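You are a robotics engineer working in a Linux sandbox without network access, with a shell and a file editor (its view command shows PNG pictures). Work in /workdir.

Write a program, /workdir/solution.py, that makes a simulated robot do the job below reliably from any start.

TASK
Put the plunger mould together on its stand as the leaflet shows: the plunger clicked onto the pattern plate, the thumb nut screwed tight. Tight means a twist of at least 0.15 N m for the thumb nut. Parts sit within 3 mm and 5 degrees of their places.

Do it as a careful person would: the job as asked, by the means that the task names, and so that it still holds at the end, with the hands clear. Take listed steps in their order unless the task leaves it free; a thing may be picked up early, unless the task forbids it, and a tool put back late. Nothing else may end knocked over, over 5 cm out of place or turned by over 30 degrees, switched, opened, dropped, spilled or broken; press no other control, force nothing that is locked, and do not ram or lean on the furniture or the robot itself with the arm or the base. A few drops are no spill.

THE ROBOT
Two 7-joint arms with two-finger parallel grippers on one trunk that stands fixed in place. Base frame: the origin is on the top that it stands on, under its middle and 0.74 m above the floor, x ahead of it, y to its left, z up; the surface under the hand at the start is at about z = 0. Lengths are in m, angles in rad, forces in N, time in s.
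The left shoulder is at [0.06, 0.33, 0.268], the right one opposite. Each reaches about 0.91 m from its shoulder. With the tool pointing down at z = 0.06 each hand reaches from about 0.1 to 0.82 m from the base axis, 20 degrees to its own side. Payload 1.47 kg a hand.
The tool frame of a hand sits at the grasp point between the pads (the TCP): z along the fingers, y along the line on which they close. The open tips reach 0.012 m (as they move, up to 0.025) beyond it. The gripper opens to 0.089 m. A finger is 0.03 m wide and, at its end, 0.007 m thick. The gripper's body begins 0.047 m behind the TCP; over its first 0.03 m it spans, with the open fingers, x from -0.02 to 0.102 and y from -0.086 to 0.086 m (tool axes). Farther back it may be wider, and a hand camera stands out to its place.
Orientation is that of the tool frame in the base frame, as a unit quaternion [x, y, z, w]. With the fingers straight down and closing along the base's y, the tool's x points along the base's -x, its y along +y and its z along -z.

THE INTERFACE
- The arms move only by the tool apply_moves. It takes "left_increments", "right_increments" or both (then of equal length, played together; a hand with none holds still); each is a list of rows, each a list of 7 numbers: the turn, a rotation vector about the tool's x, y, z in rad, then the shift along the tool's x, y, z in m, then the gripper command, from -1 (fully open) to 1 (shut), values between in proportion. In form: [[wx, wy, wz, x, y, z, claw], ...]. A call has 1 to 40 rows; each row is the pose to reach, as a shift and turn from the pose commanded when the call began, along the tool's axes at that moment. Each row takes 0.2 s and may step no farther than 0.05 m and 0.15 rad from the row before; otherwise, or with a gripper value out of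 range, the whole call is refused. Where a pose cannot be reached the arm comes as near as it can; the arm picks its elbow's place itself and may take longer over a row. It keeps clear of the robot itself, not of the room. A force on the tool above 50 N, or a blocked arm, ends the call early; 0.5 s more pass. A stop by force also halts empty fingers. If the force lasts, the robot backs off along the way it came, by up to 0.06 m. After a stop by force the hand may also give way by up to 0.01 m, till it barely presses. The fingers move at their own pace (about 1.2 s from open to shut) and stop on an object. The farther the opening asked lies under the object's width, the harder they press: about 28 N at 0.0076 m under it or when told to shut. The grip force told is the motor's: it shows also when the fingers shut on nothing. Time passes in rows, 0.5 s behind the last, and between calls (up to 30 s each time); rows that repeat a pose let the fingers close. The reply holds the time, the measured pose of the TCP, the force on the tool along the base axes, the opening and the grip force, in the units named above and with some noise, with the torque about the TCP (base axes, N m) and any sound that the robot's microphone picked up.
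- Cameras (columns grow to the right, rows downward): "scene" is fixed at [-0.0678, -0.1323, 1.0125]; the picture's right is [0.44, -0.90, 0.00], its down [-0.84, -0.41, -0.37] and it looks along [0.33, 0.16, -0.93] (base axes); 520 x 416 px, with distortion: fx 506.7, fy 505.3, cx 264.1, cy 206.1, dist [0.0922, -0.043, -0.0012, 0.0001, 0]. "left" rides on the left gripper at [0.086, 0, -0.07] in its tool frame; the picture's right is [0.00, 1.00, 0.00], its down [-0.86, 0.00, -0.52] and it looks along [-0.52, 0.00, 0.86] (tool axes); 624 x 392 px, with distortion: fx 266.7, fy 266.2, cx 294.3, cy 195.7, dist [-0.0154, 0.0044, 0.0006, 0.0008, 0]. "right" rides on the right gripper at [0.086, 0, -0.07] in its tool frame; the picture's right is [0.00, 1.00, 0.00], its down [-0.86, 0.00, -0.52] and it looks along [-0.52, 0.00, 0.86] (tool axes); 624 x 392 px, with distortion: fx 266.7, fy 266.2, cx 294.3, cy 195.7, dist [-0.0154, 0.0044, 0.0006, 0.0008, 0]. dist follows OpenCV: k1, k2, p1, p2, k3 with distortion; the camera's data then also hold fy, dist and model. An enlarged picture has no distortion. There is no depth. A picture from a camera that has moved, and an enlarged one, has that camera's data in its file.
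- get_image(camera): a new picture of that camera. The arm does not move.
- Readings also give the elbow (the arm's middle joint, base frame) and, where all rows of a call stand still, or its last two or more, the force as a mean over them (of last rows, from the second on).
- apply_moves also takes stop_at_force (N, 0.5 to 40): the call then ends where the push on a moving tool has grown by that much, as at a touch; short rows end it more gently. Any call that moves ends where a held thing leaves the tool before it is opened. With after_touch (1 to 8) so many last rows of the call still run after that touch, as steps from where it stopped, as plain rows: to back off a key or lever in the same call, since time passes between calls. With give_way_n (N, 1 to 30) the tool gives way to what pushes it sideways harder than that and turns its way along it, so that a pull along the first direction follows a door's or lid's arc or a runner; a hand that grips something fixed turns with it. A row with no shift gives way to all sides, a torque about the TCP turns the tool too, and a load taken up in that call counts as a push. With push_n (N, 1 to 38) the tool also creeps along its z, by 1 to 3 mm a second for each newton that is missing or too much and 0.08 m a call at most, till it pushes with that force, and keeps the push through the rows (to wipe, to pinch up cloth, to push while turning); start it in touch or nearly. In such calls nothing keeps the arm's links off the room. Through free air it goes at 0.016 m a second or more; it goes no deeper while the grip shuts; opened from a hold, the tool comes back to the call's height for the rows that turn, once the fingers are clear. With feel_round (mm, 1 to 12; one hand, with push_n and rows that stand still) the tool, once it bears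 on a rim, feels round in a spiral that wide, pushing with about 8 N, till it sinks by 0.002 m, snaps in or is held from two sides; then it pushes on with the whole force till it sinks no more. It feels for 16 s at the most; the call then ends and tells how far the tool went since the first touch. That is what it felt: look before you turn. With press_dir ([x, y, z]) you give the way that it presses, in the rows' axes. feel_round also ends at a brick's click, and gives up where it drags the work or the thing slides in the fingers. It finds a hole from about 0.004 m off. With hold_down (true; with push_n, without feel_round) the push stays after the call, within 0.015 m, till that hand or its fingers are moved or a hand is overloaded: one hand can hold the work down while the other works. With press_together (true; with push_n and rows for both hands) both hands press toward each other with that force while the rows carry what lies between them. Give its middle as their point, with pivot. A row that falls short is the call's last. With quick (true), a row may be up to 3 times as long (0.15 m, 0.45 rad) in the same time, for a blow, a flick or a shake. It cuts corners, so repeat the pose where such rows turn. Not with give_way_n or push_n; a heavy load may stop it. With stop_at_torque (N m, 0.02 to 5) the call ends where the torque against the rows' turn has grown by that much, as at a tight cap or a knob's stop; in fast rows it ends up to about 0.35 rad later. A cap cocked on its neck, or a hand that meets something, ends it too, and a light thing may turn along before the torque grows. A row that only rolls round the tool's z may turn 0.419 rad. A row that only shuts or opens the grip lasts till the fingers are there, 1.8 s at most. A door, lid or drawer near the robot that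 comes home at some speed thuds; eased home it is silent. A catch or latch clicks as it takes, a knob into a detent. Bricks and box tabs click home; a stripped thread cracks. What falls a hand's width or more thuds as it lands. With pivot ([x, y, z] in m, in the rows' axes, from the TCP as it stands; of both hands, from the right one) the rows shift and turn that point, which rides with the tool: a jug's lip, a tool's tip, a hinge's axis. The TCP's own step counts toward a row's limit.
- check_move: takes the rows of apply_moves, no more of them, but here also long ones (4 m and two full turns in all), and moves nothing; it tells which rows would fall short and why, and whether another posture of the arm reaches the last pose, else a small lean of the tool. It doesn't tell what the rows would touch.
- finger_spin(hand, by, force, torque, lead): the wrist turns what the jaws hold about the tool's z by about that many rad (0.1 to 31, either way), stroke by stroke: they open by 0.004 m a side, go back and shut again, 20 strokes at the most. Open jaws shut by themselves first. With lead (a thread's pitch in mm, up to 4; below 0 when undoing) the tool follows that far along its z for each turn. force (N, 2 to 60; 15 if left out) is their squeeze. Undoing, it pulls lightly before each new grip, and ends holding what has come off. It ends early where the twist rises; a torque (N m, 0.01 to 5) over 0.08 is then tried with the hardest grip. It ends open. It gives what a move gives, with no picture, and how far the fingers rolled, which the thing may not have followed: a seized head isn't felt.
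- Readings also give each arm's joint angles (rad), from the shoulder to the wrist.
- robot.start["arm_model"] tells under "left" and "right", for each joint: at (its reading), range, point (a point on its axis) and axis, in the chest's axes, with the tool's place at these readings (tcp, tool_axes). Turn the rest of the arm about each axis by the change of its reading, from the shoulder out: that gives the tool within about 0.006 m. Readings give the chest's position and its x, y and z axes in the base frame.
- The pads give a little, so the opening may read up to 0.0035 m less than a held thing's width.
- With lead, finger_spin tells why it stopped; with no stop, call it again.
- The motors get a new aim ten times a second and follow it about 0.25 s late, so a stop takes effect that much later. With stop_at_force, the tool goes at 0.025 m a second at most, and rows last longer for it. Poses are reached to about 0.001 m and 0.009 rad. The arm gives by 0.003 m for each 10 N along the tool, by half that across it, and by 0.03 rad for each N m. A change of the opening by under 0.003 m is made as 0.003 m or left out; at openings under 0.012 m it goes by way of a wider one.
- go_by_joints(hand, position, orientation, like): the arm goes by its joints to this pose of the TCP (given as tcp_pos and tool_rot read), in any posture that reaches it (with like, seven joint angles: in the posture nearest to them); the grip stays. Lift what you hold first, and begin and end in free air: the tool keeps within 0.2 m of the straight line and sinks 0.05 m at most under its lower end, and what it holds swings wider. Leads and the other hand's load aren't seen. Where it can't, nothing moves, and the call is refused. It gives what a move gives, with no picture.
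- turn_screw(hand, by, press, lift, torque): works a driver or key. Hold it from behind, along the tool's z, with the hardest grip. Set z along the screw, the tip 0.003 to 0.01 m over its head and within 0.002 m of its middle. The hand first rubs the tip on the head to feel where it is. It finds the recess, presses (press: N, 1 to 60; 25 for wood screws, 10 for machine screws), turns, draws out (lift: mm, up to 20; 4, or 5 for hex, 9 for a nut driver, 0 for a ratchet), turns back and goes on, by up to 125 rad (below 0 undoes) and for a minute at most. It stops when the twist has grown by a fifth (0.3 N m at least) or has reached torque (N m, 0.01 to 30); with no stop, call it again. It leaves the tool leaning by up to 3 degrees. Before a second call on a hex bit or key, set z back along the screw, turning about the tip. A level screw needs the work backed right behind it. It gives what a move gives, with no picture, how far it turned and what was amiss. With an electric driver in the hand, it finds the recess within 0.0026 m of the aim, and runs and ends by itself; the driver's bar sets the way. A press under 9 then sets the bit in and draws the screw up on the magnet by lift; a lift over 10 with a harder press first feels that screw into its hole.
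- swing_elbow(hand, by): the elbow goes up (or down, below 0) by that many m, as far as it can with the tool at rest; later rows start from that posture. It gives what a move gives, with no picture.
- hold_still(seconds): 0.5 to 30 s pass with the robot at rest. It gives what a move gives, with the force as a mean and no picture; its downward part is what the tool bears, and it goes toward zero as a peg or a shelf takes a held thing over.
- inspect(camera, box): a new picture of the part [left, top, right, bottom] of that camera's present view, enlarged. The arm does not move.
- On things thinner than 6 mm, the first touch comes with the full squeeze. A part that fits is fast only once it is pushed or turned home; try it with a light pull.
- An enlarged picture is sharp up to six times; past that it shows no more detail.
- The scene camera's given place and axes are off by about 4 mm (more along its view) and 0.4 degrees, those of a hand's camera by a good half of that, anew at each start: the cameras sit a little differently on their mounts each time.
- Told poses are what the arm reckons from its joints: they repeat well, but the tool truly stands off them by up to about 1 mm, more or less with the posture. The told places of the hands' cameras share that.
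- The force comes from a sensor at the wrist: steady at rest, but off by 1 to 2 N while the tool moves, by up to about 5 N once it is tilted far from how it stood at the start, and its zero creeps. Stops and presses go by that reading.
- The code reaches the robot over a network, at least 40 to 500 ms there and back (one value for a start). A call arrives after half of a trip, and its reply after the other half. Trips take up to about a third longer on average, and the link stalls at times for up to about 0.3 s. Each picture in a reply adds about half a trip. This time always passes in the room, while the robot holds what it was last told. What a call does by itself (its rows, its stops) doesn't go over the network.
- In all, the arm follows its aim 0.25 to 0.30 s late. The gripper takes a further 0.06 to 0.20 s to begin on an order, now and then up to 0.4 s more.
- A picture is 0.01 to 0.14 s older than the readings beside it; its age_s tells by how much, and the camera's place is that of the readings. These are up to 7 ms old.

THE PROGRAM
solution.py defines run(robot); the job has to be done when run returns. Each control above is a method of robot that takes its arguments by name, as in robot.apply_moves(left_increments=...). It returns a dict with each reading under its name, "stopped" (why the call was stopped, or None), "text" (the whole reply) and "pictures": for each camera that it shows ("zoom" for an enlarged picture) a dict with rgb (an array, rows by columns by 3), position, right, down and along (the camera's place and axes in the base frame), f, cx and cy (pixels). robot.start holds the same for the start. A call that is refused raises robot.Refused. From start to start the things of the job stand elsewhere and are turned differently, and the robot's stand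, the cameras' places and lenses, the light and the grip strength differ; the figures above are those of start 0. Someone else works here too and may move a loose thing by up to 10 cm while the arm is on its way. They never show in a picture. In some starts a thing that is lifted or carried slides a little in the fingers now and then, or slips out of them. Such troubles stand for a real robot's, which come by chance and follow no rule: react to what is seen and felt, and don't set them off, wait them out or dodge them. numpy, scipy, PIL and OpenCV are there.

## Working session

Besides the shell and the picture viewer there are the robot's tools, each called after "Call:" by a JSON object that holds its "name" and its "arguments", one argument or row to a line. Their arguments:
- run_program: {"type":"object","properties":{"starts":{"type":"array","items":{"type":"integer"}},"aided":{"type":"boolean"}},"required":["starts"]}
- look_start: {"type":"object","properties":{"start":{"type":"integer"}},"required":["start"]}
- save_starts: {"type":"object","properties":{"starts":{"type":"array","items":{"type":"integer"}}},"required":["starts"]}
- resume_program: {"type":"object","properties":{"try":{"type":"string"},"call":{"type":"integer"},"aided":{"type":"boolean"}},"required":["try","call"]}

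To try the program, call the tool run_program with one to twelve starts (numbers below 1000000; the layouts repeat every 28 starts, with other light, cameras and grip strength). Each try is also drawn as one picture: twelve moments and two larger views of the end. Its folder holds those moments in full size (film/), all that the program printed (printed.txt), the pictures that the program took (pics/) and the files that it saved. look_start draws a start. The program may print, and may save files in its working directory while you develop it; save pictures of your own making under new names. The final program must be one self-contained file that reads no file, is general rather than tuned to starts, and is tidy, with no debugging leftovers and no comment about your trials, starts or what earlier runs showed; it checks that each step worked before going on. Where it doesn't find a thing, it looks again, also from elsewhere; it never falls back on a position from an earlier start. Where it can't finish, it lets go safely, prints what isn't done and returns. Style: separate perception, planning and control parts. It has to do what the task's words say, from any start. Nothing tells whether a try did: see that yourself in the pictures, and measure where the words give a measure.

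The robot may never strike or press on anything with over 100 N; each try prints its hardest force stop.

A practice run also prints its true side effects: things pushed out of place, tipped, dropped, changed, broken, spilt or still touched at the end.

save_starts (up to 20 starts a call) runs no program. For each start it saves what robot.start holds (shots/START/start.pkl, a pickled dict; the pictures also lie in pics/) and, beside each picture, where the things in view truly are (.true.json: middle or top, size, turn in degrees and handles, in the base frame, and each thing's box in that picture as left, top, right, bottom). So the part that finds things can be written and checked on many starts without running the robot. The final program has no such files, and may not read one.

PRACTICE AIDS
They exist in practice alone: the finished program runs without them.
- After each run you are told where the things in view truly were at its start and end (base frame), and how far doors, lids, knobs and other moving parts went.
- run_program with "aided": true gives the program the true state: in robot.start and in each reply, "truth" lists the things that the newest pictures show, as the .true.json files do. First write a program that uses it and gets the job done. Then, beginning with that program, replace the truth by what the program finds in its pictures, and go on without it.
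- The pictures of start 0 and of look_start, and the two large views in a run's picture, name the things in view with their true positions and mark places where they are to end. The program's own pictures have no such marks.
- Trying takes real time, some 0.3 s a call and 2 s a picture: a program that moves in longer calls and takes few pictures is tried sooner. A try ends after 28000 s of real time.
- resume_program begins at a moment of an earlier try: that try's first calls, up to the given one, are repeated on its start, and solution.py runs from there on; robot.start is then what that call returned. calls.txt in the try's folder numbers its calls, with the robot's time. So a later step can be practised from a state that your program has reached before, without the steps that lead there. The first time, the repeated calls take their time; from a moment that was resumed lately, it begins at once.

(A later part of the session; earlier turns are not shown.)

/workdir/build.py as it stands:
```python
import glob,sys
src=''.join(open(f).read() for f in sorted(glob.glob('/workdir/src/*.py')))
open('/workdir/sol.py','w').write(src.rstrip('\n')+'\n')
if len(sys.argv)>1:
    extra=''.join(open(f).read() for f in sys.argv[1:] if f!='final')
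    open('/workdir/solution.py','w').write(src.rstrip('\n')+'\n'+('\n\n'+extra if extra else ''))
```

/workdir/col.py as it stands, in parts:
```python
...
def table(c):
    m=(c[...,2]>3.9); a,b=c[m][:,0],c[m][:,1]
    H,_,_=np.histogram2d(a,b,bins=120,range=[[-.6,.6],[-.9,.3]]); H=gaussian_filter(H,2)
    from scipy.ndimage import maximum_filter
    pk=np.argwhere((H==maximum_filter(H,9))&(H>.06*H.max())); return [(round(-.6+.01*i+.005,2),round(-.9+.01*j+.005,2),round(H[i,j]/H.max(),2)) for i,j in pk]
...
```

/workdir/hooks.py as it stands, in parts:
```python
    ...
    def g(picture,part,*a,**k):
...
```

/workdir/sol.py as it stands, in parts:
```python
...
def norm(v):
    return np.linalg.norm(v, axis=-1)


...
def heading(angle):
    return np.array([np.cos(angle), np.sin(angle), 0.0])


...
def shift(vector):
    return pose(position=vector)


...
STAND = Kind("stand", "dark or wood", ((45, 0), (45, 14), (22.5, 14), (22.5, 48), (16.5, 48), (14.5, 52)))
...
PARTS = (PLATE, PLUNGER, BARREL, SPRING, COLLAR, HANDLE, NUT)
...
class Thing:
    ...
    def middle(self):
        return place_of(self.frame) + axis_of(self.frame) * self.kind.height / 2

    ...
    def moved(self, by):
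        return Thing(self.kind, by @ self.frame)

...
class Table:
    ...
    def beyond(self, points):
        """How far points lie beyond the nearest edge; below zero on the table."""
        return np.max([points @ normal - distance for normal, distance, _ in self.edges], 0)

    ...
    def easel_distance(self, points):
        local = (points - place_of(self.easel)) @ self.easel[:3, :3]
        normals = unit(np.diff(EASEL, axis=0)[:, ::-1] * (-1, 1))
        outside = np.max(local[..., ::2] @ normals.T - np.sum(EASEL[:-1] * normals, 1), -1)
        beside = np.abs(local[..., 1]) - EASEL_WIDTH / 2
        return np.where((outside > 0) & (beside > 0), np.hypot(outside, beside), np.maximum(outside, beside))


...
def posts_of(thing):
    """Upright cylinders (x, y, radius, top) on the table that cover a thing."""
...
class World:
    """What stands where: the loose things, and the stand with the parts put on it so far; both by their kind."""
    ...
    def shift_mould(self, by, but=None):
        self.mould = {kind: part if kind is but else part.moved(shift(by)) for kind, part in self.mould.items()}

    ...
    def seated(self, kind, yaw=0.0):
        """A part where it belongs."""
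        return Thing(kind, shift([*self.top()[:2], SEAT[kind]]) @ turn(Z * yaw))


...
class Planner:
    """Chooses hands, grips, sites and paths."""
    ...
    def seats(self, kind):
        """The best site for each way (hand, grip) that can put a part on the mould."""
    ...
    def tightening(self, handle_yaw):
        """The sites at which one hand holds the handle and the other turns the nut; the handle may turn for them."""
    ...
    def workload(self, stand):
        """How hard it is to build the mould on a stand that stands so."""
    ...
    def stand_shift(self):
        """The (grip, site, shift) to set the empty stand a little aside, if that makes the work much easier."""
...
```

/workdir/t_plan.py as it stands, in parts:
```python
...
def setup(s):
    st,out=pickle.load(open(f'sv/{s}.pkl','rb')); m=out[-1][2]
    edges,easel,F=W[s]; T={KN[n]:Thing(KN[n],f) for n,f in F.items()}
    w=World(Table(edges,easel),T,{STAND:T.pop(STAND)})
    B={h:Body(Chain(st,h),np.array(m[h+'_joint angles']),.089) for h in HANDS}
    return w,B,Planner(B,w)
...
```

```bash
cd /workdir && cat src/30_kin.py src/35_plan.py; cat t_plan.py; cat hooks.py
```

```text
# =============================================================================
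# Planning: the robot's body, the free room, paths and grips
# =============================================================================

FULL_GAP = 0.089
STRETCHED = 0.7     # the elbow's angle below which the arm is too nearly straight to work
NO_BALLS = np.zeros((0, 4))
# Capsules (link, end, end, radius) of the right arm with all joints at zero, from its foot.
LINKS = (
    (0, (0, 0, .03), (0, 0, .16), .05), (1, (0, 0, .21), (0, 0, .267), .05),
    (2, (0, -.01, .267), (0, .06, .267), .05), (2, (0, .07, .3), (0, .07, .36), .047),
    (2, (0, .03, .38), (0, 0, .39), .047), (3, (0, 0, .43), (.0525, 0, .56), .047),
    (4, (.0525, -.035, .56), (.0525, -.065, .56), .045), (4, (.03, -.065, .59), (-.025, -.06, .65), .043),
    (4, (-.025, -.02, .665), (-.025, 0, .76), .042), (5, (-.025, -.03, .795), (-.025, -.06, .83), .037),
    (5, (-.025, -.06, .867), (-.025, -.06, .9035), .037), (6, (-.025, 0, .9035), (-.101, 0, .9035), .041),
    (6, (-.101, 0, .94), (-.101, 0, .975), .041))
# Balls (x, y, z, radius) of the gripper's body and camera in the tool frame.
HAND_BODY = (
    (0, 0, -.135, .043), (0, .045, -.165, .018), (0, -.045, -.165, .018),
    (0, .03, -.105, .032), (0, -.03, -.105, .032), (0, .035, -.068, .023), (0, -.035, -.068, .023),
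    (0, 0, -.068, .023), (-.04, .015, -.102, .025), (-.04, -.015, -.102, .025),
    (.05, 0, -.115, .02), (.072, 0, -.098, .02), (.09, 0, -.077, .027))
# Capsules (end, end, radius) of the mast between the arms.
MAST = (((0, 0, -.03), (0, 0, .02), .052), ((0, 0, .04), (0, 0, .09), .035), ((-.08, 0, .12), (-.08, 0, .12), .03),
        ((-.08, .012, .1), (.07, .012, .1), .017), ((-.08, -.012, .1), (.07, -.012, .1), .017),
        ((0, 0, .1), (-.12, 0, .7), .025), ((-.13, 0, .8), (-.13, 0, .8), .11))


def finger_reach(gap):
    """How far the fingertips reach beyond the TCP at an opening."""
    return np.sqrt(0.055 ** 2 - (gap / 2 - 0.0089) ** 2) - 0.03


def finger_balls(gap):
    """Balls (x, y, z, radius) of the fingers and their knuckles in the tool frame."""
    tip, half = finger_reach(gap), gap / 2
    one = [(x, half + .004, tip - back, .007) for x in (-.009, 0, .009) for back in (.007, .019)]
    one += [(x, half + .007, tip - .034, .011) for x in (-.006, .006)]
    one += [(0, half + .013, tip - .055, .018), (0, half + .022, tip - .076, .021)]
    return np.array(one + [(x, -y, z, r) for x, y, z, r in one])


class Chain:
    """The kinematics of one arm, and the balls that stand for its links."""

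    def __init__(self, start, hand):
        model = start["arm_model"][hand]
        chest = pose(np.transpose(start["chest axes"]), start["chest position"])
        self.limits = np.array(model["range"])
        self.limits[3, 0] = STRETCHED
        self.points = carry(chest, model["point"])
        self.axes = unit(np.array(model["axis"]) @ chest[:3, :3].T)
        tool = chest @ pose(np.transpose(model["tool_axes"]), model["tcp"])
        to_zero = self.frames(-np.array(model["at"]))
        self.points = carry(to_zero[:7], self.points[:, None])[:, 0]
        self.axes = np.einsum("kij,kj->ki", to_zero[:7, :3, :3], self.axes)
        self.tool_at_zero = to_zero[7] @ tool
        self.foot = self.points[0] * (1, 1, 0)
        self.sense = np.sign(self.axes[0, 2])
        balls = [(link, *(point * (1, self.sense, 1) + self.foot), radius) for link, a, b, radius in LINKS
                 for point in np.linspace(a, b, 1 + int(np.ceil(norm(np.subtract(a, b)) / 0.045)))]
        self.ball_links = np.array([ball[0] for ball in balls])
        self.link_balls = np.array([ball[1:] for ball in balls])

    def frames(self, joints):
        """How each link has moved away from its place at zero: (..., 8, 4, 4)."""
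        skew = np.cross(np.eye(3), self.axes[:, None])
        angle = joints[..., None, None]
        steps = np.zeros(joints.shape + (4, 4))
        steps[..., :3, :3] = np.eye(3) + np.sin(angle) * skew + (1 - np.cos(angle)) * (skew @ skew)
        steps[..., :3, 3] = self.points - (steps[..., :3, :3] @ self.points[..., None])[..., 0]
        steps[..., 3, 3] = 1
        frames = np.empty(joints.shape[:-1] + (8, 4, 4))
        frames[..., 0, :, :] = np.eye(4)
        for i in range(7):
            frames[..., i + 1, :, :] = frames[..., i, :, :] @ steps[..., i, :, :]
        return frames

    def tool(self, joints):
        return self.frames(joints)[..., 7, :, :] @ self.tool_at_zero

    def balls(self, joints, tool_balls):
        """Centres (..., n, 3) and radii (n) of the links' balls, followed by those given in the tool frame."""
        frames = self.frames(joints)
        own = frames[..., self.ball_links, :3, :]
        links = (own[..., :3] @ self.link_balls[:, :3, None])[..., 0] + own[..., 3]
        hand = carry(frames[..., 7, :, :] @ self.tool_at_zero, tool_balls[:, :3])
        return np.concatenate([links, hand], -2), np.r_[self.link_balls[:, 3], tool_balls[:, 3]]

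    def slack(self, joints):
        """The least distance of any joint from its limits."""
        return np.minimum(joints - self.limits[:, 0], self.limits[:, 1] - joints).min(-1)

    def solve(self, targets, joints, elbow=None, rounds=8):
        """Postures (n, 7) near the given ones that reach the targets, and whether they do.

        With elbow, the elbow is also drawn that far aside of the arm's upright plane.
        """
        joints = np.array(joints, float)
        aside = unit(np.cross(Z, self.wrist(targets) - self.foot))
        for i in range(rounds + 1):
            frames = self.frames(joints)
            tool = frames[:, 7] @ self.tool_at_zero
            points = (frames[:, :7, :3, :3] @ self.points[..., None])[..., 0] + frames[:, :7, :3, 3]
            axes = (frames[:, :7, :3, :3] @ self.axes[..., None])[..., 0]
            twist = np.cross(np.swapaxes(tool[:, :3, :3], 1, 2), np.swapaxes(targets[:, :3, :3], 1, 2)).sum(1) / 2
            miss = np.c_[place_of(targets) - place_of(tool), 0.3 * twist]
            if i == rounds:
                break
            rates = np.concatenate([np.cross(axes, place_of(tool)[:, None] - points), 0.3 * axes], -1)
            if elbow is not None and i < rounds - 4:
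                swing = np.einsum("nkj,nj->nk", np.cross(axes, points[:, 3:4] - points), aside) * (np.arange(7) < 3)
                rates = np.concatenate([rates, 0.5 * swing[..., None]], -1)
                miss = np.c_[miss, 0.5 * (elbow - np.sum((points[:, 3] - self.foot) * aside, -1))]
            damping = 2e-5 + 0.02 * np.sum(miss ** 2, -1)
            gram = np.swapaxes(rates, 1, 2) @ rates + damping[:, None, None] * np.eye(miss.shape[1])
            step = (rates @ np.linalg.solve(gram, miss[..., None]))[..., 0]
            joints += step / np.maximum(1, np.abs(step).max(-1, keepdims=True) / 0.5)
        aligned = np.einsum("nij,nij->n", tool[:, :3, :3], targets[:, :3, :3]) > 2.9
        return joints, aligned & (norm(miss) < 5e-4)

    def wrist(self, targets):
        return place_of(targets) - 0.247 * axis_of(targets)

    def postures(self, targets, elbows=(0, -.07, .07, -.14, .14, -.2, .2)):
        """All sorts of postures for the targets: (index of the target, joints)."""
        offset = self.wrist(targets) - self.foot
        bearing = np.arctan2(offset[:, 1], offset[:, 0]) * self.sense
        bends = (1.1, -0.7) if axis_of(targets)[:, 2].max() > -0.8 else (1.1,)
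        index, elbow, bend = np.array(list(itertools.product(range(len(targets)), elbows, bends))).T
        index = index.astype(int)
        seeds = np.zeros((len(index), 7))
        seeds[:, 0], seeds[:, 3], seeds[:, 5] = bearing[index], 1.9, bend
        seeds[:, 1] = np.clip(2.5 * (norm(offset[index, :2]) - 0.38), -0.9, 0.9)
        seeds[:, 1] += 0.15 * np.sign(seeds[:, 1])
        roll = inverse(self.tool(seeds)) @ targets[index]
        seeds[:, 6] = self.sense * np.arctan2(roll[:, 1, 0] - roll[:, 0, 1], roll[:, 0, 0] + roll[:, 1, 1])
        joints, reached = self.solve(targets[index], seeds, elbow, rounds=18)
        joints = wrap(joints)
        return index[reached], joints[reached]


def balls_along(capsules, spacing):
    return np.array([(*point, radius) for a, b, radius in capsules
                     for point in np.linspace(a, b, 1 + int(np.ceil(norm(np.subtract(a, b)) / (spacing * radius))))])


def balls_of(thing):
    """Balls (x, y, z, radius) that fill a thing."""
    kind = thing.kind
    if kind.sides:
        size = min(kind.sides[1], 0.013)
        balls = [(x, y, kind.height / 2, 1.15 * size)
                 for x in np.linspace(size - kind.sides[0], kind.sides[0] - size, 5)
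                 for y in np.unique(np.linspace(size - kind.sides[1], kind.sides[1] - size, 3))]
    else:
        balls = []
        for (radius, low), (_, high) in itertools.pairwise(kind.outline):
            size = min(radius, max((high - low) / 2, 0.007))
            if high - low > 0.003:
                heights = np.linspace(low, high, 2 * int(np.ceil((high - low) / size / 1.5)) + 1)[1::2]
                count = 1 if size > 0.9 * radius else int(np.ceil(4 * (radius - size) / size)) + 3
                balls += [(*point, size) for height in heights for point in circle(radius - size, height, count)]
    balls = np.array(balls)
    return np.c_[carry(thing.frame, balls[:, :3]), balls[:, 3]]


def posts_of(thing):
    """Upright cylinders (x, y, radius, top) on the table that cover a thing."""
    if thing.kind.sides or 0.3 < thing.tilt < np.pi - 0.3:
        top = 0.03 if thing.kind is BLOCK else 0
        return [(x, y, radius, max(z + radius, top)) for x, y, z, radius in balls_of(thing)]
    return [(*piece.mean(0)[:2], norm(piece[:, :2] - piece.mean(0)[:2]).max(), piece[:, 2].max())
            for piece in thing.pieces()]


def gaps_between(centres, radii, balls):
    """The least gap of each stack of balls (n, k, 3) to the other balls."""
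    square = np.sum(centres ** 2, -1)[..., None] + np.sum(balls[:, :3] ** 2, -1) - 2 * centres @ balls[:, :3].T
    return (np.sqrt(np.maximum(square, 0)) - radii[:, None] - balls[:, 3]).min((1, 2))


class Room:
    """Tells how clear postures of one arm are, with its opening and load, of all that it must not touch."""

    def __init__(self, chain, table, things, gap=FULL_GAP, load=None, other_arm=NO_BALLS, squeeze=False):
        """With a squeeze, the berths go down to where the fingers may just touch, or the robot may hold them back."""
        self.chain, self.table = chain, table
        self.thing_berth = -0.005 if squeeze else 0.002
        self.posts = np.array([post for thing in things for post in posts_of(thing)] + [(0, 0, 0, 0)])
        load_balls = NO_BALLS if load is None else balls_of(load)
        self.tool_balls = np.vstack([HAND_BODY, finger_balls(gap), load_balls])
        other_foot = chain.foot * (1, -1, 1)
        column = [(other_foot, other_foot + 0.14 * Z, 0.094), (other_foot + 0.2 * Z, other_foot + 0.28 * Z, 0.085)]
        self.robot = np.vstack([balls_along(MAST, 0.9) + (0, 0, 0, 0.008), other_arm, balls_along(column, 0.5)])
        links = np.r_[chain.ball_links, np.full(len(self.tool_balls), 7)]
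        self.moving = links >= 2
        self.bulky = np.arange(len(links)) < len(chain.ball_links) + len(HAND_BODY)
        self.carried = np.arange(len(links)) >= len(links) - len(load_balls)
        # The robot keeps its own parts farther from itself than a load has to stay, and its shoulders the farthest.
        self.leeway = 0.012 * self.carried + 0.014 * squeeze * (links == 7) - 0.022 * (links == 2)
        self.pairs = np.nonzero((links[None] - links[:, None] >= 3) & (links[None] >= 5))
        link_berths = np.array([0.037, 0.016, 0.016, 0.008, 0.008])
        self.pair_berths = link_berths[links[self.pairs[0]]] - self.leeway[self.pairs[1]]

    def gaps(self, joints):
        """For postures (n, 7): the gaps to spare toward the things, toward the table top, and toward all else."""
        if len(joints) > 200:
            return np.concatenate([self.gaps(part) for part in np.array_split(joints, len(joints) // 100)], 1)
        centres, radii = self.chain.balls(joints, self.tool_balls)
        a, b = self.pairs
        rest = [(norm(centres[:, a] - centres[:, b]) - radii[a] - radii[b] - self.pair_berths).min(1)]
        centres, radii, bulky = centres[:, self.moving], radii[self.moving], self.bulky[self.moving]
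        rest += [gaps_between(centres, radii - self.leeway[self.moving], self.robot)]
        easel = self.table.easel_distance(centres) - radii
        rest += [easel[:, bulky].min(1) - 0.012]
        overhang, berth = np.where(self.carried[self.moving], 0.01, 0.2), self.table.wall_berth * bulky
        rest += [(distance + (-berth if wall else overhang) - centres @ normal - radii).min(1)
                 for normal, distance, wall in self.table.edges]
        rest += [(centres[..., 2] - radii)[:, bulky].min(1) - 0.006]
        aside = np.hypot(centres[..., :1] - self.posts[:, 0], centres[..., 1:2] - self.posts[:, 1]) - self.posts[:, 2]
        over = centres[..., 2:] - self.posts[:, 3]
        posts = np.hypot(np.maximum(aside, 0), np.maximum(over, 0)).min(2) - radii - 0.004 * bulky
        things = np.minimum(posts, easel).min(1) - self.thing_berth
        return np.array([things, (centres[..., 2] - radii).min(1), np.min(rest, 0)])

    def travel_gap(self, joints):
        """The gap to spare on the move, when the table and its things get a wider berth."""
        return (self.gaps(joints) - [[0.012], [0.025], [0]]).min(0)

    def clear_between(self, a, b, least):
        centres, _ = self.chain.balls(np.linspace(a, b, 5), self.tool_balls)
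        steps = 2 + int(norm(np.diff(centres, axis=0)).max(1).sum() / 0.012)
        postures = np.linspace(a, b, steps + 1)[1:-1]
        if steps > 12 and self.travel_gap(postures[steps // 2 % 6::6]).min() < least:
            return False
        return self.travel_gap(postures).min() >= least


def joint_distance(a, b):
    return norm((a - b) * (1, 1, 0.8, 0.8, 0.6, 0.6, 0.25))


@functools.cache
def resting_postures(chain):
    """Postures with the hand high and pointing down, all round the arm's foot."""
    spots = [shift(chain.foot + reach * heading(bearing) + height * Z) @ turn(Z * bearing) @ turn(Y * np.pi)
             for reach in (0.22, 0.3, 0.4) for bearing in np.radians(np.arange(-160, 161, 20))
             for height in (0.22, 0.32, 0.45)]
    _, joints = chain.postures(np.array(spots), (0, -0.1, 0.1))
    return joints[chain.slack(joints) > 0.15]


def crosses(a, b, leg):
    """Whether the straight joint move from a to b leads through the middle part of a leg (start, end)."""
    return joint_distance(np.linspace(a, b, 30), np.mean(leg, 0)).min() < 0.4 * joint_distance(*leg)


def lazy_route(lengths, free, budget):
    """The shortest route from node 0 to node 1, with its corners cut; or None. Edges are tried only when needed."""
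    for _ in range(budget):
        _, before = dijkstra(lengths, indices=1, return_predecessors=True)
        if before[0] < 0:
            return None
        route = [0]
        while route[-1] != 1:
            route.append(before[route[-1]])
        blocked = next((edge for edge in itertools.pairwise(route) if not free(*edge)), None)
        if blocked is None:
            short = [0]
            while short[-1] != 1:
                short.append(next(node for node in route[::-1] if free(short[-1], node)))
            return short
        lengths[blocked] = lengths[blocked[::-1]] = 0
    return None


def find_path(room, start, goal, resting, barred, random):
    """Postures from start to goal with clear straight joint moves between them, none through a barred leg; or None."""
    chain = room.chain
    ends = np.array([start, goal])
    if room.gaps(ends[1:]).min() < -0.002:
        return None
    allowed = np.minimum(room.travel_gap(ends) - 0.002, 0)
    above = np.concatenate([shift(Z * rise) @ chain.tool(ends) for rise in (0.04, 0.08, 0.14, 0.2)])
    lifted, reached = chain.solve(above, np.tile(ends, (4, 1)))
    lifted = lifted[reached]
    rolled = [np.c_[lifted[:, :6], np.full(len(lifted), end[6])] for end in ends]
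    # A higher power prefers many short edges, which get round obstacles.
    for count, power in ((0, 1), (40, 1), (150, 3), (300, 3)):
        between = start + random.random((2 * count, 1)) * (goal - start)
        loose = between[:count] + random.normal(size=(count, 7)) * random.uniform(0.1, 0.8, (count, 1))
        high = np.c_[resting[random.integers(len(resting), size=count), :6], between[count:, 6]]
        nodes = np.vstack([lifted, *rolled, loose, high])
        nodes = np.vstack([ends, nodes[(chain.slack(nodes) > 0.05) & (room.travel_gap(nodes) > 0.01)]])

        @functools.cache
        def free(a, b):
            return (not any(crosses(nodes[a], nodes[b], leg) for leg in barred)
                    and room.clear_between(nodes[a], nodes[b], min(allowed[0] * (a == 0), allowed[1] * (b == 1))))

        route = lazy_route(joint_distance(nodes[:, None], nodes[None]) ** power + 0.15 / power, free, 30 + count)
        if route:
            return nodes[route]
    return None
from dev import *
W=pickle.load(open('worlds.pkl','rb')); KN={k.name:k for k in NAMES}
def setup(s):
    st,out=pickle.load(open(f'sv/{s}.pkl','rb')); m=out[-1][2]
    edges,easel,F=W[s]; T={KN[n]:Thing(KN[n],f) for n,f in F.items()}
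    w=World(Table(edges,easel),T,{STAND:T.pop(STAND)})
    B={h:Body(Chain(st,h),np.array(m[h+'_joint angles']),.089) for h in HANDS}
    return w,B,Planner(B,w)
def goto(P,B,site):
    o=other(site.hand); msg=''
    for g in P.retreats(o,site.postures):
        if g is not B[o].joints:
            p=P.path(o,g)
            if p is None: msg+='x'; continue
            B[o].joints=g; msg+='w'
        p=P.path(site.hand,site.postures[0])
        if p is not None: break
    else: p=None
    B[site.hand].joints=site.postures[0]
    return msg+('NOPATH' if p is None else str(len(p)))
def job(s,perturb=None):
    w,B,P=setup(s); t0=time.time(); msg=f'{s}:'
    if perturb: perturb(w)
    f=P.stand_shift()
    if f: msg+=f' STAND{f[1].hand[0]}{f[0].slant}({f[1].cost:.1f}){f[2]}'; w.shift_mould(f[2])
    for k in PARTS:
        for i in range(6):
            try: t=P.transfer(w.loose[k])
            except Trouble as e: msg+=f' !!{e}'; w.loose.pop(k); w.mould[k]=w.seated(k); break
            kk=t.pick.part.kind; b=B[t.pick.hand]; b.gap=t.grip.opening; a=goto(P,B,t.pick); b.load=Thing(kk,inverse(t.pick.poses[-1])@t.pick.part.frame); w.loose.pop(kk); msg+="*"*(kk is not k)
            a+='/'+goto(P,B,t.drop); b.load=None
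            msg+=f" {k.name.split()[-1][:4] if i==0 else '>'}{t.pick.hand[0].upper()}{t.grip.slant}({t.pick.cost:.1f},{t.drop.cost:.1f};{a})"
            if t.final: w.mould[k]=t.drop.part; b.joints=t.drop.postures[3]; break
            w.loose[kk]=t.drop.part
    try:
        h,t=P.tightening(w.mould[HANDLE].yaw); B[t.hand].gap=.042; B[h.hand].gap=.04; a=goto(P,B,t); a+='/'+goto(P,B,h); B[h.hand].joints=h.postures[-1]; B[h.hand].gap=.022; p=P.path(t.hand,t.postures[0])
        msg+=f" hold{h.hand[0].upper()}{np.degrees(angle_between(axis_of(h.poses[-1]),-Z)):.0f}{'u' if h.poses[-1][2,0]>0 else 'd'}({h.cost:.1f},{t.cost:.1f};{a},{'NOPATH' if p is None else len(p)})"
    except Trouble as e: msg+=f' !!{e}'
    print(msg,f'{time.time()-t0:.0f}s',flush=True)
if __name__=='__main__':
    for s in (map(int,sys.argv[1:]) if sys.argv[1:] else range(28)): job(s)
import pickle, time, traceback
np.set_printoptions(precision=1, suppress=True, linewidth=200)
NAMES={STAND:'mould stand',PLATE:'pattern plate',PLUNGER:'plunger',BARREL:'mould barrel',SPRING:'coil spring',COLLAR:'spring collar',HANDLE:'cross handle',NUT:'thumb nut',BLOCK:'peg block',TUB:'sealed corn starch tub'}
DEV={'truth':{},'t':0,'n':0,'rec':[],'log':[],'job':None}
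def log(*a):
    DEV['log'].append(f"[{DEV['n']} {DEV['t']:.0f}] "+' '.join(map(str,a)))
def say(*a):
    log(*a); print(DEV['log'][-1])
_call=Rig.call
def call(self,control,**kw):
    DEV['n']+=1
    try: r=_call(self,control,**kw)
    except Trouble as e:
        log('REFUSED',control,e,*([kw['hand'],[round(float(x),3) for x in self.arms[kw['hand']].body.joints],[round(x,3) for x in kw['like']],[round(float(x),3) for x in self.arms[other(kw['hand'])].body.joints]] if 'like' in kw else []))
        DEV['refused']=DEV.get('refused',0)+1; raise
    DEV['t']=r.get('t',DEV['t'])
    if 'truth' in r and control in('inspect','get_image'): DEV['truth']={t['name']:t for t in r['truth']}; DEV.setdefault('alltruth',{}).update(DEV['truth'])
    if control not in('inspect','get_image','hold_still'):
        h=kw.get('hand') or ('left' if 'left_increments' in kw else 'right'); a=self.arms[h]
        extra=[l for l in r['text'].split('\n') if l and not l.startswith(('t:','left_','right_','chest ','head pan','left joints allow','right joints allow','stops so','hardest'))]
        o={k:v for k,v in kw.items() if k in('stop_at_force','push_n','feel_round','stop_at_torque')}
        log(h[0],control[:5],len(kw.get(h+'_increments',[])),o or '','p',a.tool[:3,3]*1000,'F',a.force,'T',(a.torque*100).round(),'g',round(a.body.gap*1000,1),
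            *([f"dq {np.abs(a.body.joints-kw['like']).max():.2f}"] if 'like' in kw else []),*[e[:150] for e in extra],
            *(['Q',[round(float(x),3) for x in a.body.joints],[round(float(x),3) for x in kw.get('like',[])],[round(float(x),3) for x in self.arms[other(h)].body.joints]] if 'blocked' in r['text'] or 'short' in r['text'] else []))
    return r
Rig.call=call
def plain(t): return (t.kind.name,t.frame) if t.kind.name!='finger' else ('finger',t.frame)
def spy(name):
    f=globals()[name]
    def g(picture,part,*a,**k):
        a+=tuple(k.values()); DEV['share']=None; out=f(picture,part,*a)
        ps=part if isinstance(part,list) else [part]
        DEV['rec'].append(dict(fn=name,n=DEV['n'],rgb=picture.rgb,position=picture.position,axes=picture.axes,focal=picture.focal,centre=picture.centre,
            parts=[plain(p) for p in ps],args=[[plain(t) for t in x] if isinstance(x,list) else x for x in a],truth=DEV['truth'],islist=isinstance(part,list)))
        m=f"{name[8:]} {ps[-1].kind.name} share {DEV['share']:.2f}"
        if isinstance(out,Thing):
            m+=f" moved {(out.middle-part.middle)*1000} tilt {np.degrees(out.tilt):.1f}"
            t=DEV['truth'].get(NAMES.get(out.kind))
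            if out.kind is SHANK and 'plunger' in DEV['truth']: m+=f" yawerr {wrap(np.degrees(out.yaw)-DEV['truth']['plunger']['yaw'],90):.0f}"
            if t: m+=f" err {(out.middle-t['centre'])*1000} truetilt {t['tilt']}"+(f" yawerr {wrap(np.degrees(out.yaw)-t['yaw'],180):.0f}" if out.kind.sides else '')
        elif out is not None:
            m+=f" moved {out*1000}"; t=DEV['truth'].get(NAMES.get(ps[-1].kind))
            if t: m+=f" err {(ps[-1].middle+out-t['centre'])*1000}"
        else: m+=' NONE'
        log(m); return out
    globals()[name]=g
_measure=measure
def measure(*a):
    r=_measure(*a); DEV['share']=r[1]; return r
for n in [n for n in list(globals()) if n.startswith('measure_')]: spy(n)
_transfer=Planner.transfer
def transfer(self,part):
    t=_transfer(self,part); log('PLAN',t.pick.part.kind.name,round(np.degrees(t.pick.part.rest)),t.pick.hand,str(t.grip.slant)+'e'*t.grip.by_ends+'t'*t.grip.turning,f'{t.pick.cost:.1f} {t.drop.cost:.1f}','final' if t.final else t.drop.part.middle*1000); return t
Planner.transfer=transfer
_tight=Planner.tightening
def tightening(self,y):
    h,t=_tight(self,y); log('PLAN hold',h.hand,f'{np.degrees(angle_between(axis_of(h.poses[-1]),-Z)):.0f} {h.cost:.1f} {t.cost:.1f} yaw {np.degrees(y):.0f} to {np.degrees(h.part.yaw):.0f}'); return h,t
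Planner.tightening=tightening
_cs=colour_share
def colour_share(p,b,part):
    v=_cs(p,b,part); log('colour',part.kind.name,f'{v:.2f}'); return v
_wl=Planner.workload
def workload(self,st):
    n=len(DEV['log']); v=_wl(self,st); del DEV['log'][n:]; log('workload',st.middle*1000,f'{v:.1f}'); return v
Planner.workload=workload
_ts=Job.take_stock
_vo=Job.views_of
def views_of(arm,shots):
    vs=_vo(arm,shots)
    for v,(d,t,b) in zip(vs,shots): v.raw=({**d,'rgb':cv2.imencode('.png',d['rgb'])[1]},t@arm.mount,arm.balance,b)
    return vs
Job.views_of=staticmethod(views_of)
def take_stock(self,views):
    w=self.world
    if w.mould: DEV.setdefault('stock',[]).append(dict(n=DEV['n'],views=[v.raw for v in views],table=(w.table.edges,w.table.easel),loose=[plain(t) for t in w.loose.values()],mould=[plain(t) for t in w.mould.values()],truth=dict(DEV.get('alltruth',{}))))
    _ts(self,views); log('EDGES',[(round(np.degrees(np.arctan2(n[1],n[0])),1),round(d,3),bool(w)) for n,d,w in w.table.edges]); T=DEV.get('alltruth',{}); m='STOCK'
    for k,n in NAMES.items():
        t={**self.world.loose,**self.world.mould}.get(k)
        if n in T and k is not BLOCK and (k in self.world.loose or k is STAND or t is None):
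            e=norm(t.middle-T[n]['centre'])*1000 if t else 999
            if e>6: m+=f" {k.name}: err {e:.0f} true {np.array(T[n]['centre'])*1000} tilt {T[n]['tilt']};"
    log(m)
Job.take_stock=take_stock
_init=Trouble.__init__
def init(self,*a): _init(self,*a); log('TROUBLE',*a)
Trouble.__init__=init
_run=run
def run(robot):
    try: _run(robot)
    except Exception: say(traceback.format_exc()[-500:])
    finally:
        print('refused',DEV.get('refused',0),'calls',DEV['n'],'t',DEV['t'],'cpu',round(time.process_time()))
        open('log.txt','w').write('\n'.join(DEV['log'])+'\n')
        for r in DEV['rec']: r['rgb']=cv2.imencode('.png',r['rgb'])[1]
        pickle.dump(DEV['rec'],open('rec.pkl','wb')); pickle.dump(DEV.get('stock',[]),open('stock.pkl','wb'))
_tg=Job.tighten
def tighten(self):
    _tg(self); T=DEV['truth']
    if all(k in T for k in('plunger','cross handle','thumb nut')): print('FINAL yaw',wrap(T['plunger']['yaw']-T['cross handle']['yaw'],90),'nut z',T['thumb nut']['foot_top_z'][0],'last T',[l.split('T [')[1].split(']')[0].split()[-1] for l in DEV['log'] if ' apply 1 ' in l and float(l.split(' g ')[1].split()[0])<30][-5:])
Job.tighten=tighten
```

```bash
cd /workdir && sed -n 310,385p src/40_sites.py; ls runs | tail -14; grep -n "TROUBLE\|PLAN\|workload\|STOCK" runs/048_start157/log.txt | cut -c1-200 | head -40
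```

```text
@dataclass(frozen=True)
class Transfer:
    """One hand takes a part at one site and leaves it at another: on the mould, or on the table for now."""
    grip: Grip
    pick: Site
    drop: Site
    final: bool

    @property
    def cost(self):
        return self.grip.cost + self.pick.cost + self.drop.cost


def other(hand):
    return HANDS[hand == HANDS[0]]


def cheapest(options):
    return min(options, key=lambda option: option.cost, default=None)


class Planner:
    """Chooses hands, grips, sites and paths."""
    EASY = 6.0      # a transfer that costs no more is taken without looking for a way by the table

    def __init__(self, bodies, world):
        self.bodies, self.world = bodies, world
        self.resting = {hand: resting_postures(body.chain) for hand, body in bodies.items()}
        self.random = np.random.default_rng(0)
        self.parking = {hand: self.parking_places(hand) for hand in HANDS}
        self.failed = []        # sites at which something went wrong

    # ---- Paths ----

    def room(self, hand, other_arm=None):
        """The room of an arm as it is, beside the other arm as that is or beside the given balls."""
        body = self.bodies[hand]
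        other_arm = self.bodies[other(hand)].berth() if other_arm is None else other_arm
        return Room(body.chain, self.world.table, self.world.things(), body.gap, body.load, other_arm)

    def path(self, hand, goal, barred=()):
        """Postures that lead an arm to a goal, past the other arm and not by the barred legs; or None."""
        return find_path(self.room(hand), self.bodies[hand].joints, goal, self.resting[hand], barred, self.random)

    def parking_places(self, hand):
        """The postures in which an idle arm can wait, in no order."""
        options = np.array([np.r_[joints[:6], roll] for joints in self.resting[hand] for roll in (-1.6, 1.6)])
        return self.random.permutation(options[self.room(hand, NO_BALLS).travel_gap(options) > 0])

    def leaves_room(self, site):
        """Whether the other arm has several places to wait in while one works at a site."""
        idle, parking, places = self.bodies[other(site.hand)], self.parking[other(site.hand)], 0
        busy = self.bodies[site.hand].berth(site.postures[::3])
        for postures in (parking[i:i + 30] for i in range(0, len(parking), 30)):
            balls = idle.balls(postures).reshape(len(postures), -1, 4)
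            places += np.sum(gaps_between(balls[..., :3], balls[0, :, 3], busy) > 0.015)
            if places > 3:
                return True
        return False

    def retreats(self, hand, postures):
        """Postures in which an arm is out of the way of the other arm's postures, the nearest first."""
        body, busy = self.bodies[hand], self.bodies[other(hand)]
        if gaps_between(body.balls()[None, :, :3], body.balls()[:, 3], busy.balls(postures))[0] > 0.07:
            yield body.joints
        options = np.vstack([body.joints, self.parking[hand]])
        gap = self.room(hand, busy.berth(postures)).travel_gap(options)
        gap = np.where(self.room(hand).travel_gap(options) > 0, gap, -1)
        cost = joint_distance(options, body.joints) - 40 * np.minimum(gap, 0.06)
        order = [i for i in np.argsort(cost) if gap[i] > 0]
        yield from options[order[:9:3] + order[9::max(len(order) // 3, 1)]]

    def lookouts(self, hand, spot):
        """High postures over the table, about a spot first, in which the wrist can roll all the way round."""
046_start162
046_start163
047_start143
047_start157
048_start141
048_start143
048_start157
048_start162
048_start170
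048_start172
048_start173
048_start182
048_start187
048_start194
13:[19 22] STOCK
14:[19 22] workload [148.3 101.9  26. ] 3.2
15:[19 22] PLAN pattern plate 0 right 0 0.2 0.2 final
30:[33 67] TROUBLE the pattern plate slipped out of the fingers
49:[58 104] STOCK
54:[62 114] PLAN pattern plate 0 right 0 0.1 0.2 final
68:[76 140] TROUBLE the mould is not where it was
93:[108 186] STOCK
94:[108 186] PLAN pattern plate 0 right 22 0.5 0.4 final
120:[134 230] TROUBLE no hand can bring the plunger to the mould
139:[159 274] STOCK
144:[163 284] TROUBLE no hand can bring the plunger to the mould
160:[185 318] STOCK
165:[189 329] TROUBLE no hand can bring the plunger to the mould
180:[210 363] STOCK
184:[213 373] TROUBLE no hand can bring the plunger to the mould
199:[234 406] STOCK
206:[240 421] TROUBLE no hand can bring the plunger to the mould
221:[261 454] STOCK
225:[264 462] TROUBLE no hand can bring the plunger to the mould
240:[285 492] STOCK
248:[292 506] TROUBLE no hand can bring the plunger to the mould
262:[312 535] STOCK
267:[316 544] TROUBLE no hand can bring the plunger to the mould
281:[336 571] STOCK
287:[341 582] TROUBLE no hand can bring the plunger to the mould
303:[363 614] STOCK
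308:[367 623] TROUBLE no hand can bring the plunger to the mould
324:[389 656] STOCK
329:[393 667] TROUBLE no hand can bring the plunger to the mould
346:[416 702] STOCK
351:[420 711] TROUBLE no hand can bring the plunger to the mould
366:[441 744] STOCK
373:[447 757] TROUBLE no hand can bring the plunger to the mould
388:[468 789] STOCK
395:[474 802] TROUBLE no hand can bring the plunger to the mould
410:[495 831] STOCK
417:[501 846] TROUBLE no hand can bring the plunger to the mould
431:[521 874] STOCK
436:[525 884] TROUBLE no hand can bring the plunger to the mould
```

View /workdir/start0/pics/000_scene.png

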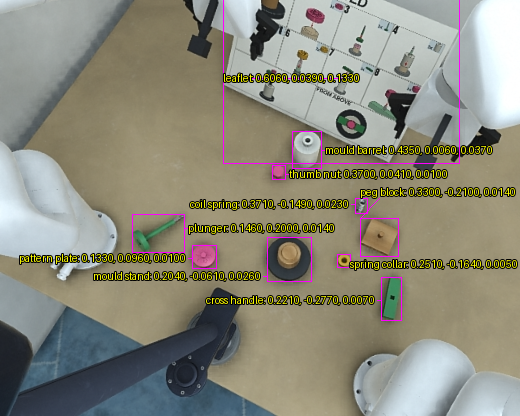

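```bash
cd /workdir && grep -l "mould is not where" runs/*/printed.txt | tr '\n' ' '; echo; grep -c "is not where it was" runs/04[5-8]*/printed.txt | grep -v ":0" | tr '\n' ' '; echo; ls runs/048_start157; cat runs/048_start157/printed.txt | tail -8; ls runs | wc -l; cat dev.py
```

```text
runs/044_start119/printed.txt runs/048_start157/printed.txt 
runs/046_start162/printed.txt:1 runs/048_start157/printed.txt:1 
calls.txt
film
film.png
log.txt
pics
printed.txt
rec.pkl
solution.py
stock.pkl
A step went wrong: no hand can bring the plunger to the mould.
A step went wrong: no hand can bring the plunger to the mould.
A step went wrong: no hand can bring the plunger to the mould.
A step went wrong: no hand can bring the plunger to the mould.
A step went wrong: no hand can bring the plunger to the mould.
A step went wrong: no hand can bring the plunger to the mould.
Not done: the plunger is not on the mould; the barrel is not on the mould; the spring is not on the mould; the collar is not on the mould; the handle is not on the mould; the thumb nut is not on the mould; the thumb nut is not tight.
refused 0 calls 582 t 990.8 cpu 204
160
from sol import *
import pickle,time,sys
np.set_printoptions(precision=3,suppress=True,linewidth=200)
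def rballs(st,m):
    C=[];R=[]
    for h in HANDS:
        c=Chain(st,h); a,b=c.balls(np.array(m[h+'_joint angles']),np.r_[HAND_BODY,finger_balls(m[h+'_finger_gap'])]); C+=list(a);R+=list(b*1.1+.003)
        C.append(c.foot); R.append(.072)
    for a,b,r in MAST:
        for x in np.linspace(a,b,2+int(norm(np.subtract(a,b))/.02)): C.append(x);R.append(r+.005)
    return np.array(C),np.array(R)
def told(d): return Picture(d,pose(np.transpose([d['right'],d['down'],d['along']]),d['position']))
def views(s):
    st,out=pickle.load(open(f'sv/{s}.pkl','rb')); V=[]
    for hh in HANDS:
        ps=[(told(r['pictures'][h]),m) for h,r,m in out if h==hh]
        bal=white_balance([p for p,m in ps]); V+=[View(p,bal,rballs(st,m)) for p,m in ps]; V[-1].bal=bal
    T={}
    for r in [st]+[r for h,r,m in out]:
        for t in r['truth']: T[t['name']]=t
    return st,V,T
def classmap(v):
    im=v.picture.rgb//3
    for n,c in (('table',(120,100,60)),('floor',(0,0,200)),('grey',(230,230,230)),('dark or wood',(0,160,160)),('wood',(255,120,0)),('pink',(255,0,200)),('yellow',(255,255,0)),('green',(0,255,0))): im[v.masks[n]]=c
    return im
def grid(ims,c,out='v/a.png'):
    ims=list(ims); ims+=[ims[0]*0]*(-len(ims)%c)
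    cv2.imwrite(out,np.vstack([np.hstack(ims[i:i+c]) for i in range(0,len(ims),c)])[...,::-1])
NAMES={STAND:'mould stand',PLATE:'pattern plate',PLUNGER:'plunger',BARREL:'mould barrel',SPRING:'coil spring',COLLAR:'spring collar',HANDLE:'cross handle',NUT:'thumb nut',BLOCK:'peg block',TUB:'sealed corn starch tub'}
import json
def loadpic(f):
    p=json.load(open(f[:-4]+'.json')); p['rgb']=cv2.imread(f)[...,::-1].copy(); return p
def drawfit(pic,things,blockers=(),k=1.5,col=(255,0,0),im=None):
    if im is None: im=cv2.resize(pic.rgb,None,fx=k,fy=k,interpolation=cv2.INTER_CUBIC)
    for t in things:
        P,_=edges_of(t,pic.position); P=P[unobstructed(P,pic.position,list(things)+list(blockers))]
        for u in (pic.project(P)+.5)*k-.5:
            if abs(u).max()<4000: cv2.circle(im,tuple(np.round(u*8).astype(int)),8,col,-1,cv2.LINE_AA,3)
    return im
```

```bash
cd /workdir && export OMP_NUM_THREADS=1 OPENBLAS_NUM_THREADS=1 && python build.py && cat > t_mv.py <<'E'
from t_plan import *
def place(w,rng):
    st=w.mould[STAND]
    posts=np.array([p for t in w.loose.values() for p in posts_of(t)]+[(0,0,.06,1),(.06,.33,.07,1),(.06,-.33,.07,1)])
    for i in range(200):
        by=rng.uniform(.05,.1)*heading(rng.uniform(0,7)); m=st.middle+by
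        if np.min(norm(m[:2]-posts[:,:2])-posts[:,2])-STAND.radius>.01 and w.table.easel_distance(m[None])[0]>.06 and w.table.beyond(m[None])[0]<-.05: return by
if __name__=='__main__':
  for s in map(int,sys.argv[1:]):
    rng=np.random.default_rng(s); msg=f'{s}:'
    for r in range(5):
        w,B,P=setup(s); by=place(w,rng)
        if by is None: continue
        w.shift_mould(by); t0=time.time(); c=P.workload(w.mould[STAND]); msg+=f' {(w.mould[STAND].middle[:2]*1000).round().astype(int).tolist()}={c:.1f}'
        if c>12.8:
            f=P.stand_shift(); msg+='->'+(f'{P.workload(w.mould[STAND].moved(shift(f[2]))):.1f}' if f else 'NONE')
    print(msg,flush=True)
E
(timeout 570 python t_mv.py $(seq 0 2 27) > o1.txt 2>&1 &) ; timeout 570 python t_mv.py $(seq 1 2 27) > o2.txt 2>&1; sleep 3; cat o1.txt o2.txt
```

```text
0: [179, 18]=2.2 [257, -54]=2.2 [295, -51]=2.2 [279, -40]=2.2 [296, -58]=2.2
2: [188, 132]=2.9 [292, 131]=2.5 [274, 99]=2.4 [212, 14]=2.7 [258, 145]=2.8
4: [181, -208]=8.4 [353, -114]=2.0 [199, -128]=2.8 [196, -225]=8.4 [176, -186]=5.5
6: [337, 330]=4.2 [334, 313]=4.5 [366, 183]=2.2 [337, 340]=4.2 [448, 342]=2.6
8: [480, 235]=2.7 [372, 185]=2.2 [439, 254]=2.8 [392, 144]=2.1 [411, 117]=2.0
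10: [235, 210]=3.5 [233, 193]=3.4 [267, 99]=2.4 [254, 160]=2.8 [124, 195]=21.4->4.7
1: [232, -91]=2.2 [215, -99]=2.4 [238, -104]=2.4 [210, -165]=2.9 [212, -91]=2.4
3: [91, 118]=3.8 [128, 130]=3.8 [56, 139]=5.4 [139, 89]=3.0 [57, 117]=5.8
5: [339, -197]=2.3 [312, -184]=2.5 [334, -182]=2.2 [348, -184]=2.2 [357, -178]=2.2
7: [413, 151]=2.2 [396, 140]=2.2 [375, 125]=2.2 [308, 211]=2.5 [406, 84]=1.9
9: [222, 253]=6.1 [192, 211]=6.2 [207, 218]=4.9 [146, 214]=25.5->6.5 [231, 301]=7.8
```

```bash
cd /workdir && export OMP_NUM_THREADS=1 OPENBLAS_NUM_THREADS=1 && cat > t_mv2.py <<'E'
from t_plan import *
w,B,P=setup(17); w.shift_mould(np.r_[.095,.173,.026]-w.mould[STAND].middle)
_wl=Planner.workload
def wl(self,st):
    t0=time.time(); v=_wl(self,st); print(st.middle,v,f'{time.time()-t0:.1f}s',flush=True); return v
Planner.workload=wl
print({k.name:t.middle[:2] for k,t in w.loose.items()})
f=P.stand_shift(); print(f and (f[0],f[1].hand,f[1].cost,f[2]))
E
timeout 570 python t_mv2.py; grep -n "TROUBLE\|PLAN\|workload\|STOCK" runs/044_start119/log.txt | cut -c1-200 | head -12
```

```text
{'tub': array([ 0.647, -0.654]), 'peg block': array([ 0.331, -0.309]), 'pattern plate': array([0.335, 0.154]), 'thumb nut': array([ 0.225, -0.149]), 'collar': array([ 0.178, -0.182]), 'plunger': array([ 0.098, -0.102]), 'handle': array([ 0.377, -0.439]), 'barrel': array([ 0.329, -0.131]), 'spring': array([ 0.331, -0.233])}
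[0.095 0.173 0.026] inf 2.7s
[0.13  0.173 0.026] inf 3.3s
[0.125 0.19  0.026] inf 2.5s
[0.113 0.203 0.026] inf 1.2s
[0.095 0.208 0.026] inf 0.8s
[0.078 0.203 0.026] inf 0.8s
[0.065 0.19  0.026] inf 1.0s
[0.06  0.173 0.026] inf 1.9s
[0.065 0.155 0.026] inf 2.6s
[0.077 0.143 0.026] inf 3.4s
[0.095 0.138 0.026] inf 2.4s
[0.113 0.143 0.026] inf 2.2s
[0.125 0.155 0.026] inf 3.0s
None
11:[18 29] STOCK
12:[18 29] workload [332.4 150.3  26. ] 2.1
13:[18 29] PLAN pattern plate 0 right 0 0.2 0.1 final
28:[31 79] TROUBLE forced
45:[55 126] STOCK
49:[58 136] PLAN pattern plate 0 right 0 0.1 0.0 final
62:[71 166] TROUBLE the mould is not where it was
87:[104 230] STOCK
88:[104 230] PLAN pattern plate 0 left 0 0.3 0.2 final
111:[127 281] PLAN plunger 102 left 80 0.9 0.5 [400.  460.   13.9]
134:[150 329] PLAN plunger 102 left 47 1.3 2.5 [ 240. -100.   55.]
154:[170 375] PLAN plunger 0 left 0 0.2 0.2 final
```

```bash
cd /workdir && export OMP_NUM_THREADS=1 OPENBLAS_NUM_THREADS=1 && cat > t_mv2.py <<'E'
from t_plan import *
w,B,P=setup(17); print(w.table.edges, w.table.easel)
for xy in ((.095,.173),(.125,.155),(.113,.143),(.12,.137),(.13,.125),(.148,.102)):
    st=w.mould[STAND]; st=st.moved(shift(np.r_[xy,.026]-st.middle))
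    fixed={k:t for k,t in w.loose.items() if k not in PARTS}
    T=Planner(B,World(w.table,fixed,{STAND:st})); msg=str(xy)
    for k in PARTS:
        s=T.seats(k); msg+=f" {k.name[-5:]}:"+','.join(f'{h[0]}{g.slant}={x.cost:.1f}' for (h,g),x in list(s.items())[:3]+list(s.items())[-1:])
        T.world.mould[k]=T.world.seated(k)
    try: h,t=T.tightening(0); msg+=f' hold {h.hand} {h.cost:.1f} {t.cost:.1f}'
    except Trouble as e: msg+=' NOHOLD'
    print(msg,flush=True)
E
timeout 570 python t_mv2.py; ls runs/048_start157/film
```

```text
((array([0.006, 1.   , 0.   ]), np.float64(0.46756341815370095), np.True_), (array([-1.   ,  0.006,  0.   ]), np.float64(0.06083312311226075), np.False_), (array([-0.006, -1.   ,  0.   ]), np.float64(0.8176178146164796), np.False_), (array([ 1.   , -0.006,  0.   ]), np.float64(0.7835940710070303), np.True_)) [[ 0.964  0.265  0.     0.519]
 [-0.265  0.964  0.    -0.205]
 [ 0.     0.     1.     0.   ]
 [ 0.     0.     0.     1.   ]]
(0.095, 0.173) plate:l22=3.0,r22=0.7,r-22=1.7,r-22=1.7 unger: arrel:l30=1.8,r30=0.9,r30=0.9 pring:l30=1.0,l-30=8.6,r30=0.6,r30=0.6 ollar:l22=3.1,l22=3.1 andle: b nut: NOHOLD
(0.125, 0.155) plate:l-12=3.9,l22=1.5,l-22=1.8,r-22=0.3 unger: arrel:l30=0.8,l-30=2.1,r30=0.6,r-30=0.6 pring:l15=3.1,l-15=4.6,l30=0.4,r-30=0.5 ollar:l-12=4.8,l22=0.7,l-22=2.7,r22=0.4 andle: b nut: NOHOLD
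(0.113, 0.143) plate:l-12=3.5,l22=1.2,l-22=1.7,r-22=0.3 unger: arrel:l30=1.0,l-30=2.0,r30=0.9,r-30=0.6 pring:l-15=4.5,l30=0.4,l-30=1.5,r-30=0.4 ollar:l-12=4.2,l22=0.7,l-22=2.4,r-22=0.7 andle: b nut: NOHOLD
(0.12, 0.137) plate:l-12=2.9,l22=1.0,l-22=1.2,r-22=0.3 unger: arrel:l30=1.0,l-30=1.8,r30=0.6,r-30=0.6 pring:l15=3.1,l-15=3.6,l30=0.4,r-30=0.4 ollar:l-12=3.8,l22=0.5,l-22=1.7,r-22=0.3 andle: b nut: NOHOLD
(0.13, 0.125) plate:l12=2.4,l-12=2.2,l22=0.7,r-22=0.3 unger:r0=0.4,r0=0.4 arrel:l30=0.9,l-30=1.7,r30=0.5,r-30=0.5 pring:l15=1.6,l-15=2.2,l30=0.3,r-30=0.4 ollar:l-12=2.4,l22=0.3,l-22=0.8,r-22=0.3 andle:r0=0.5,r0=0.5 b nut:r0=0.4,r0=0.4 hold left 0.3 2.8
(0.148, 0.102) plate:l0=4.4,l12=1.2,l-12=1.2,r-22=0.3 unger:l0=3.9,r0=0.4,r0=0.4 arrel:l30=0.6,l-30=1.7,r30=0.5,r-30=0.5 pring:l0=3.7,l15=0.5,l-15=0.5,r-30=0.4 ollar:l0=3.6,l12=1.0,l-12=0.7,r-22=0.3 andle:r0=0.4,r0=0.4 b nut:r0=0.4,r0=0.4 hold left 0.3 1.2
00_0s.png
01_61s.png
02_86s.png
03_130s.png
04_184s.png
05_240s.png
06_335s.png
07_415s.png
08_578s.png
09_797s.png
10_890s.png
11_991s.png
```

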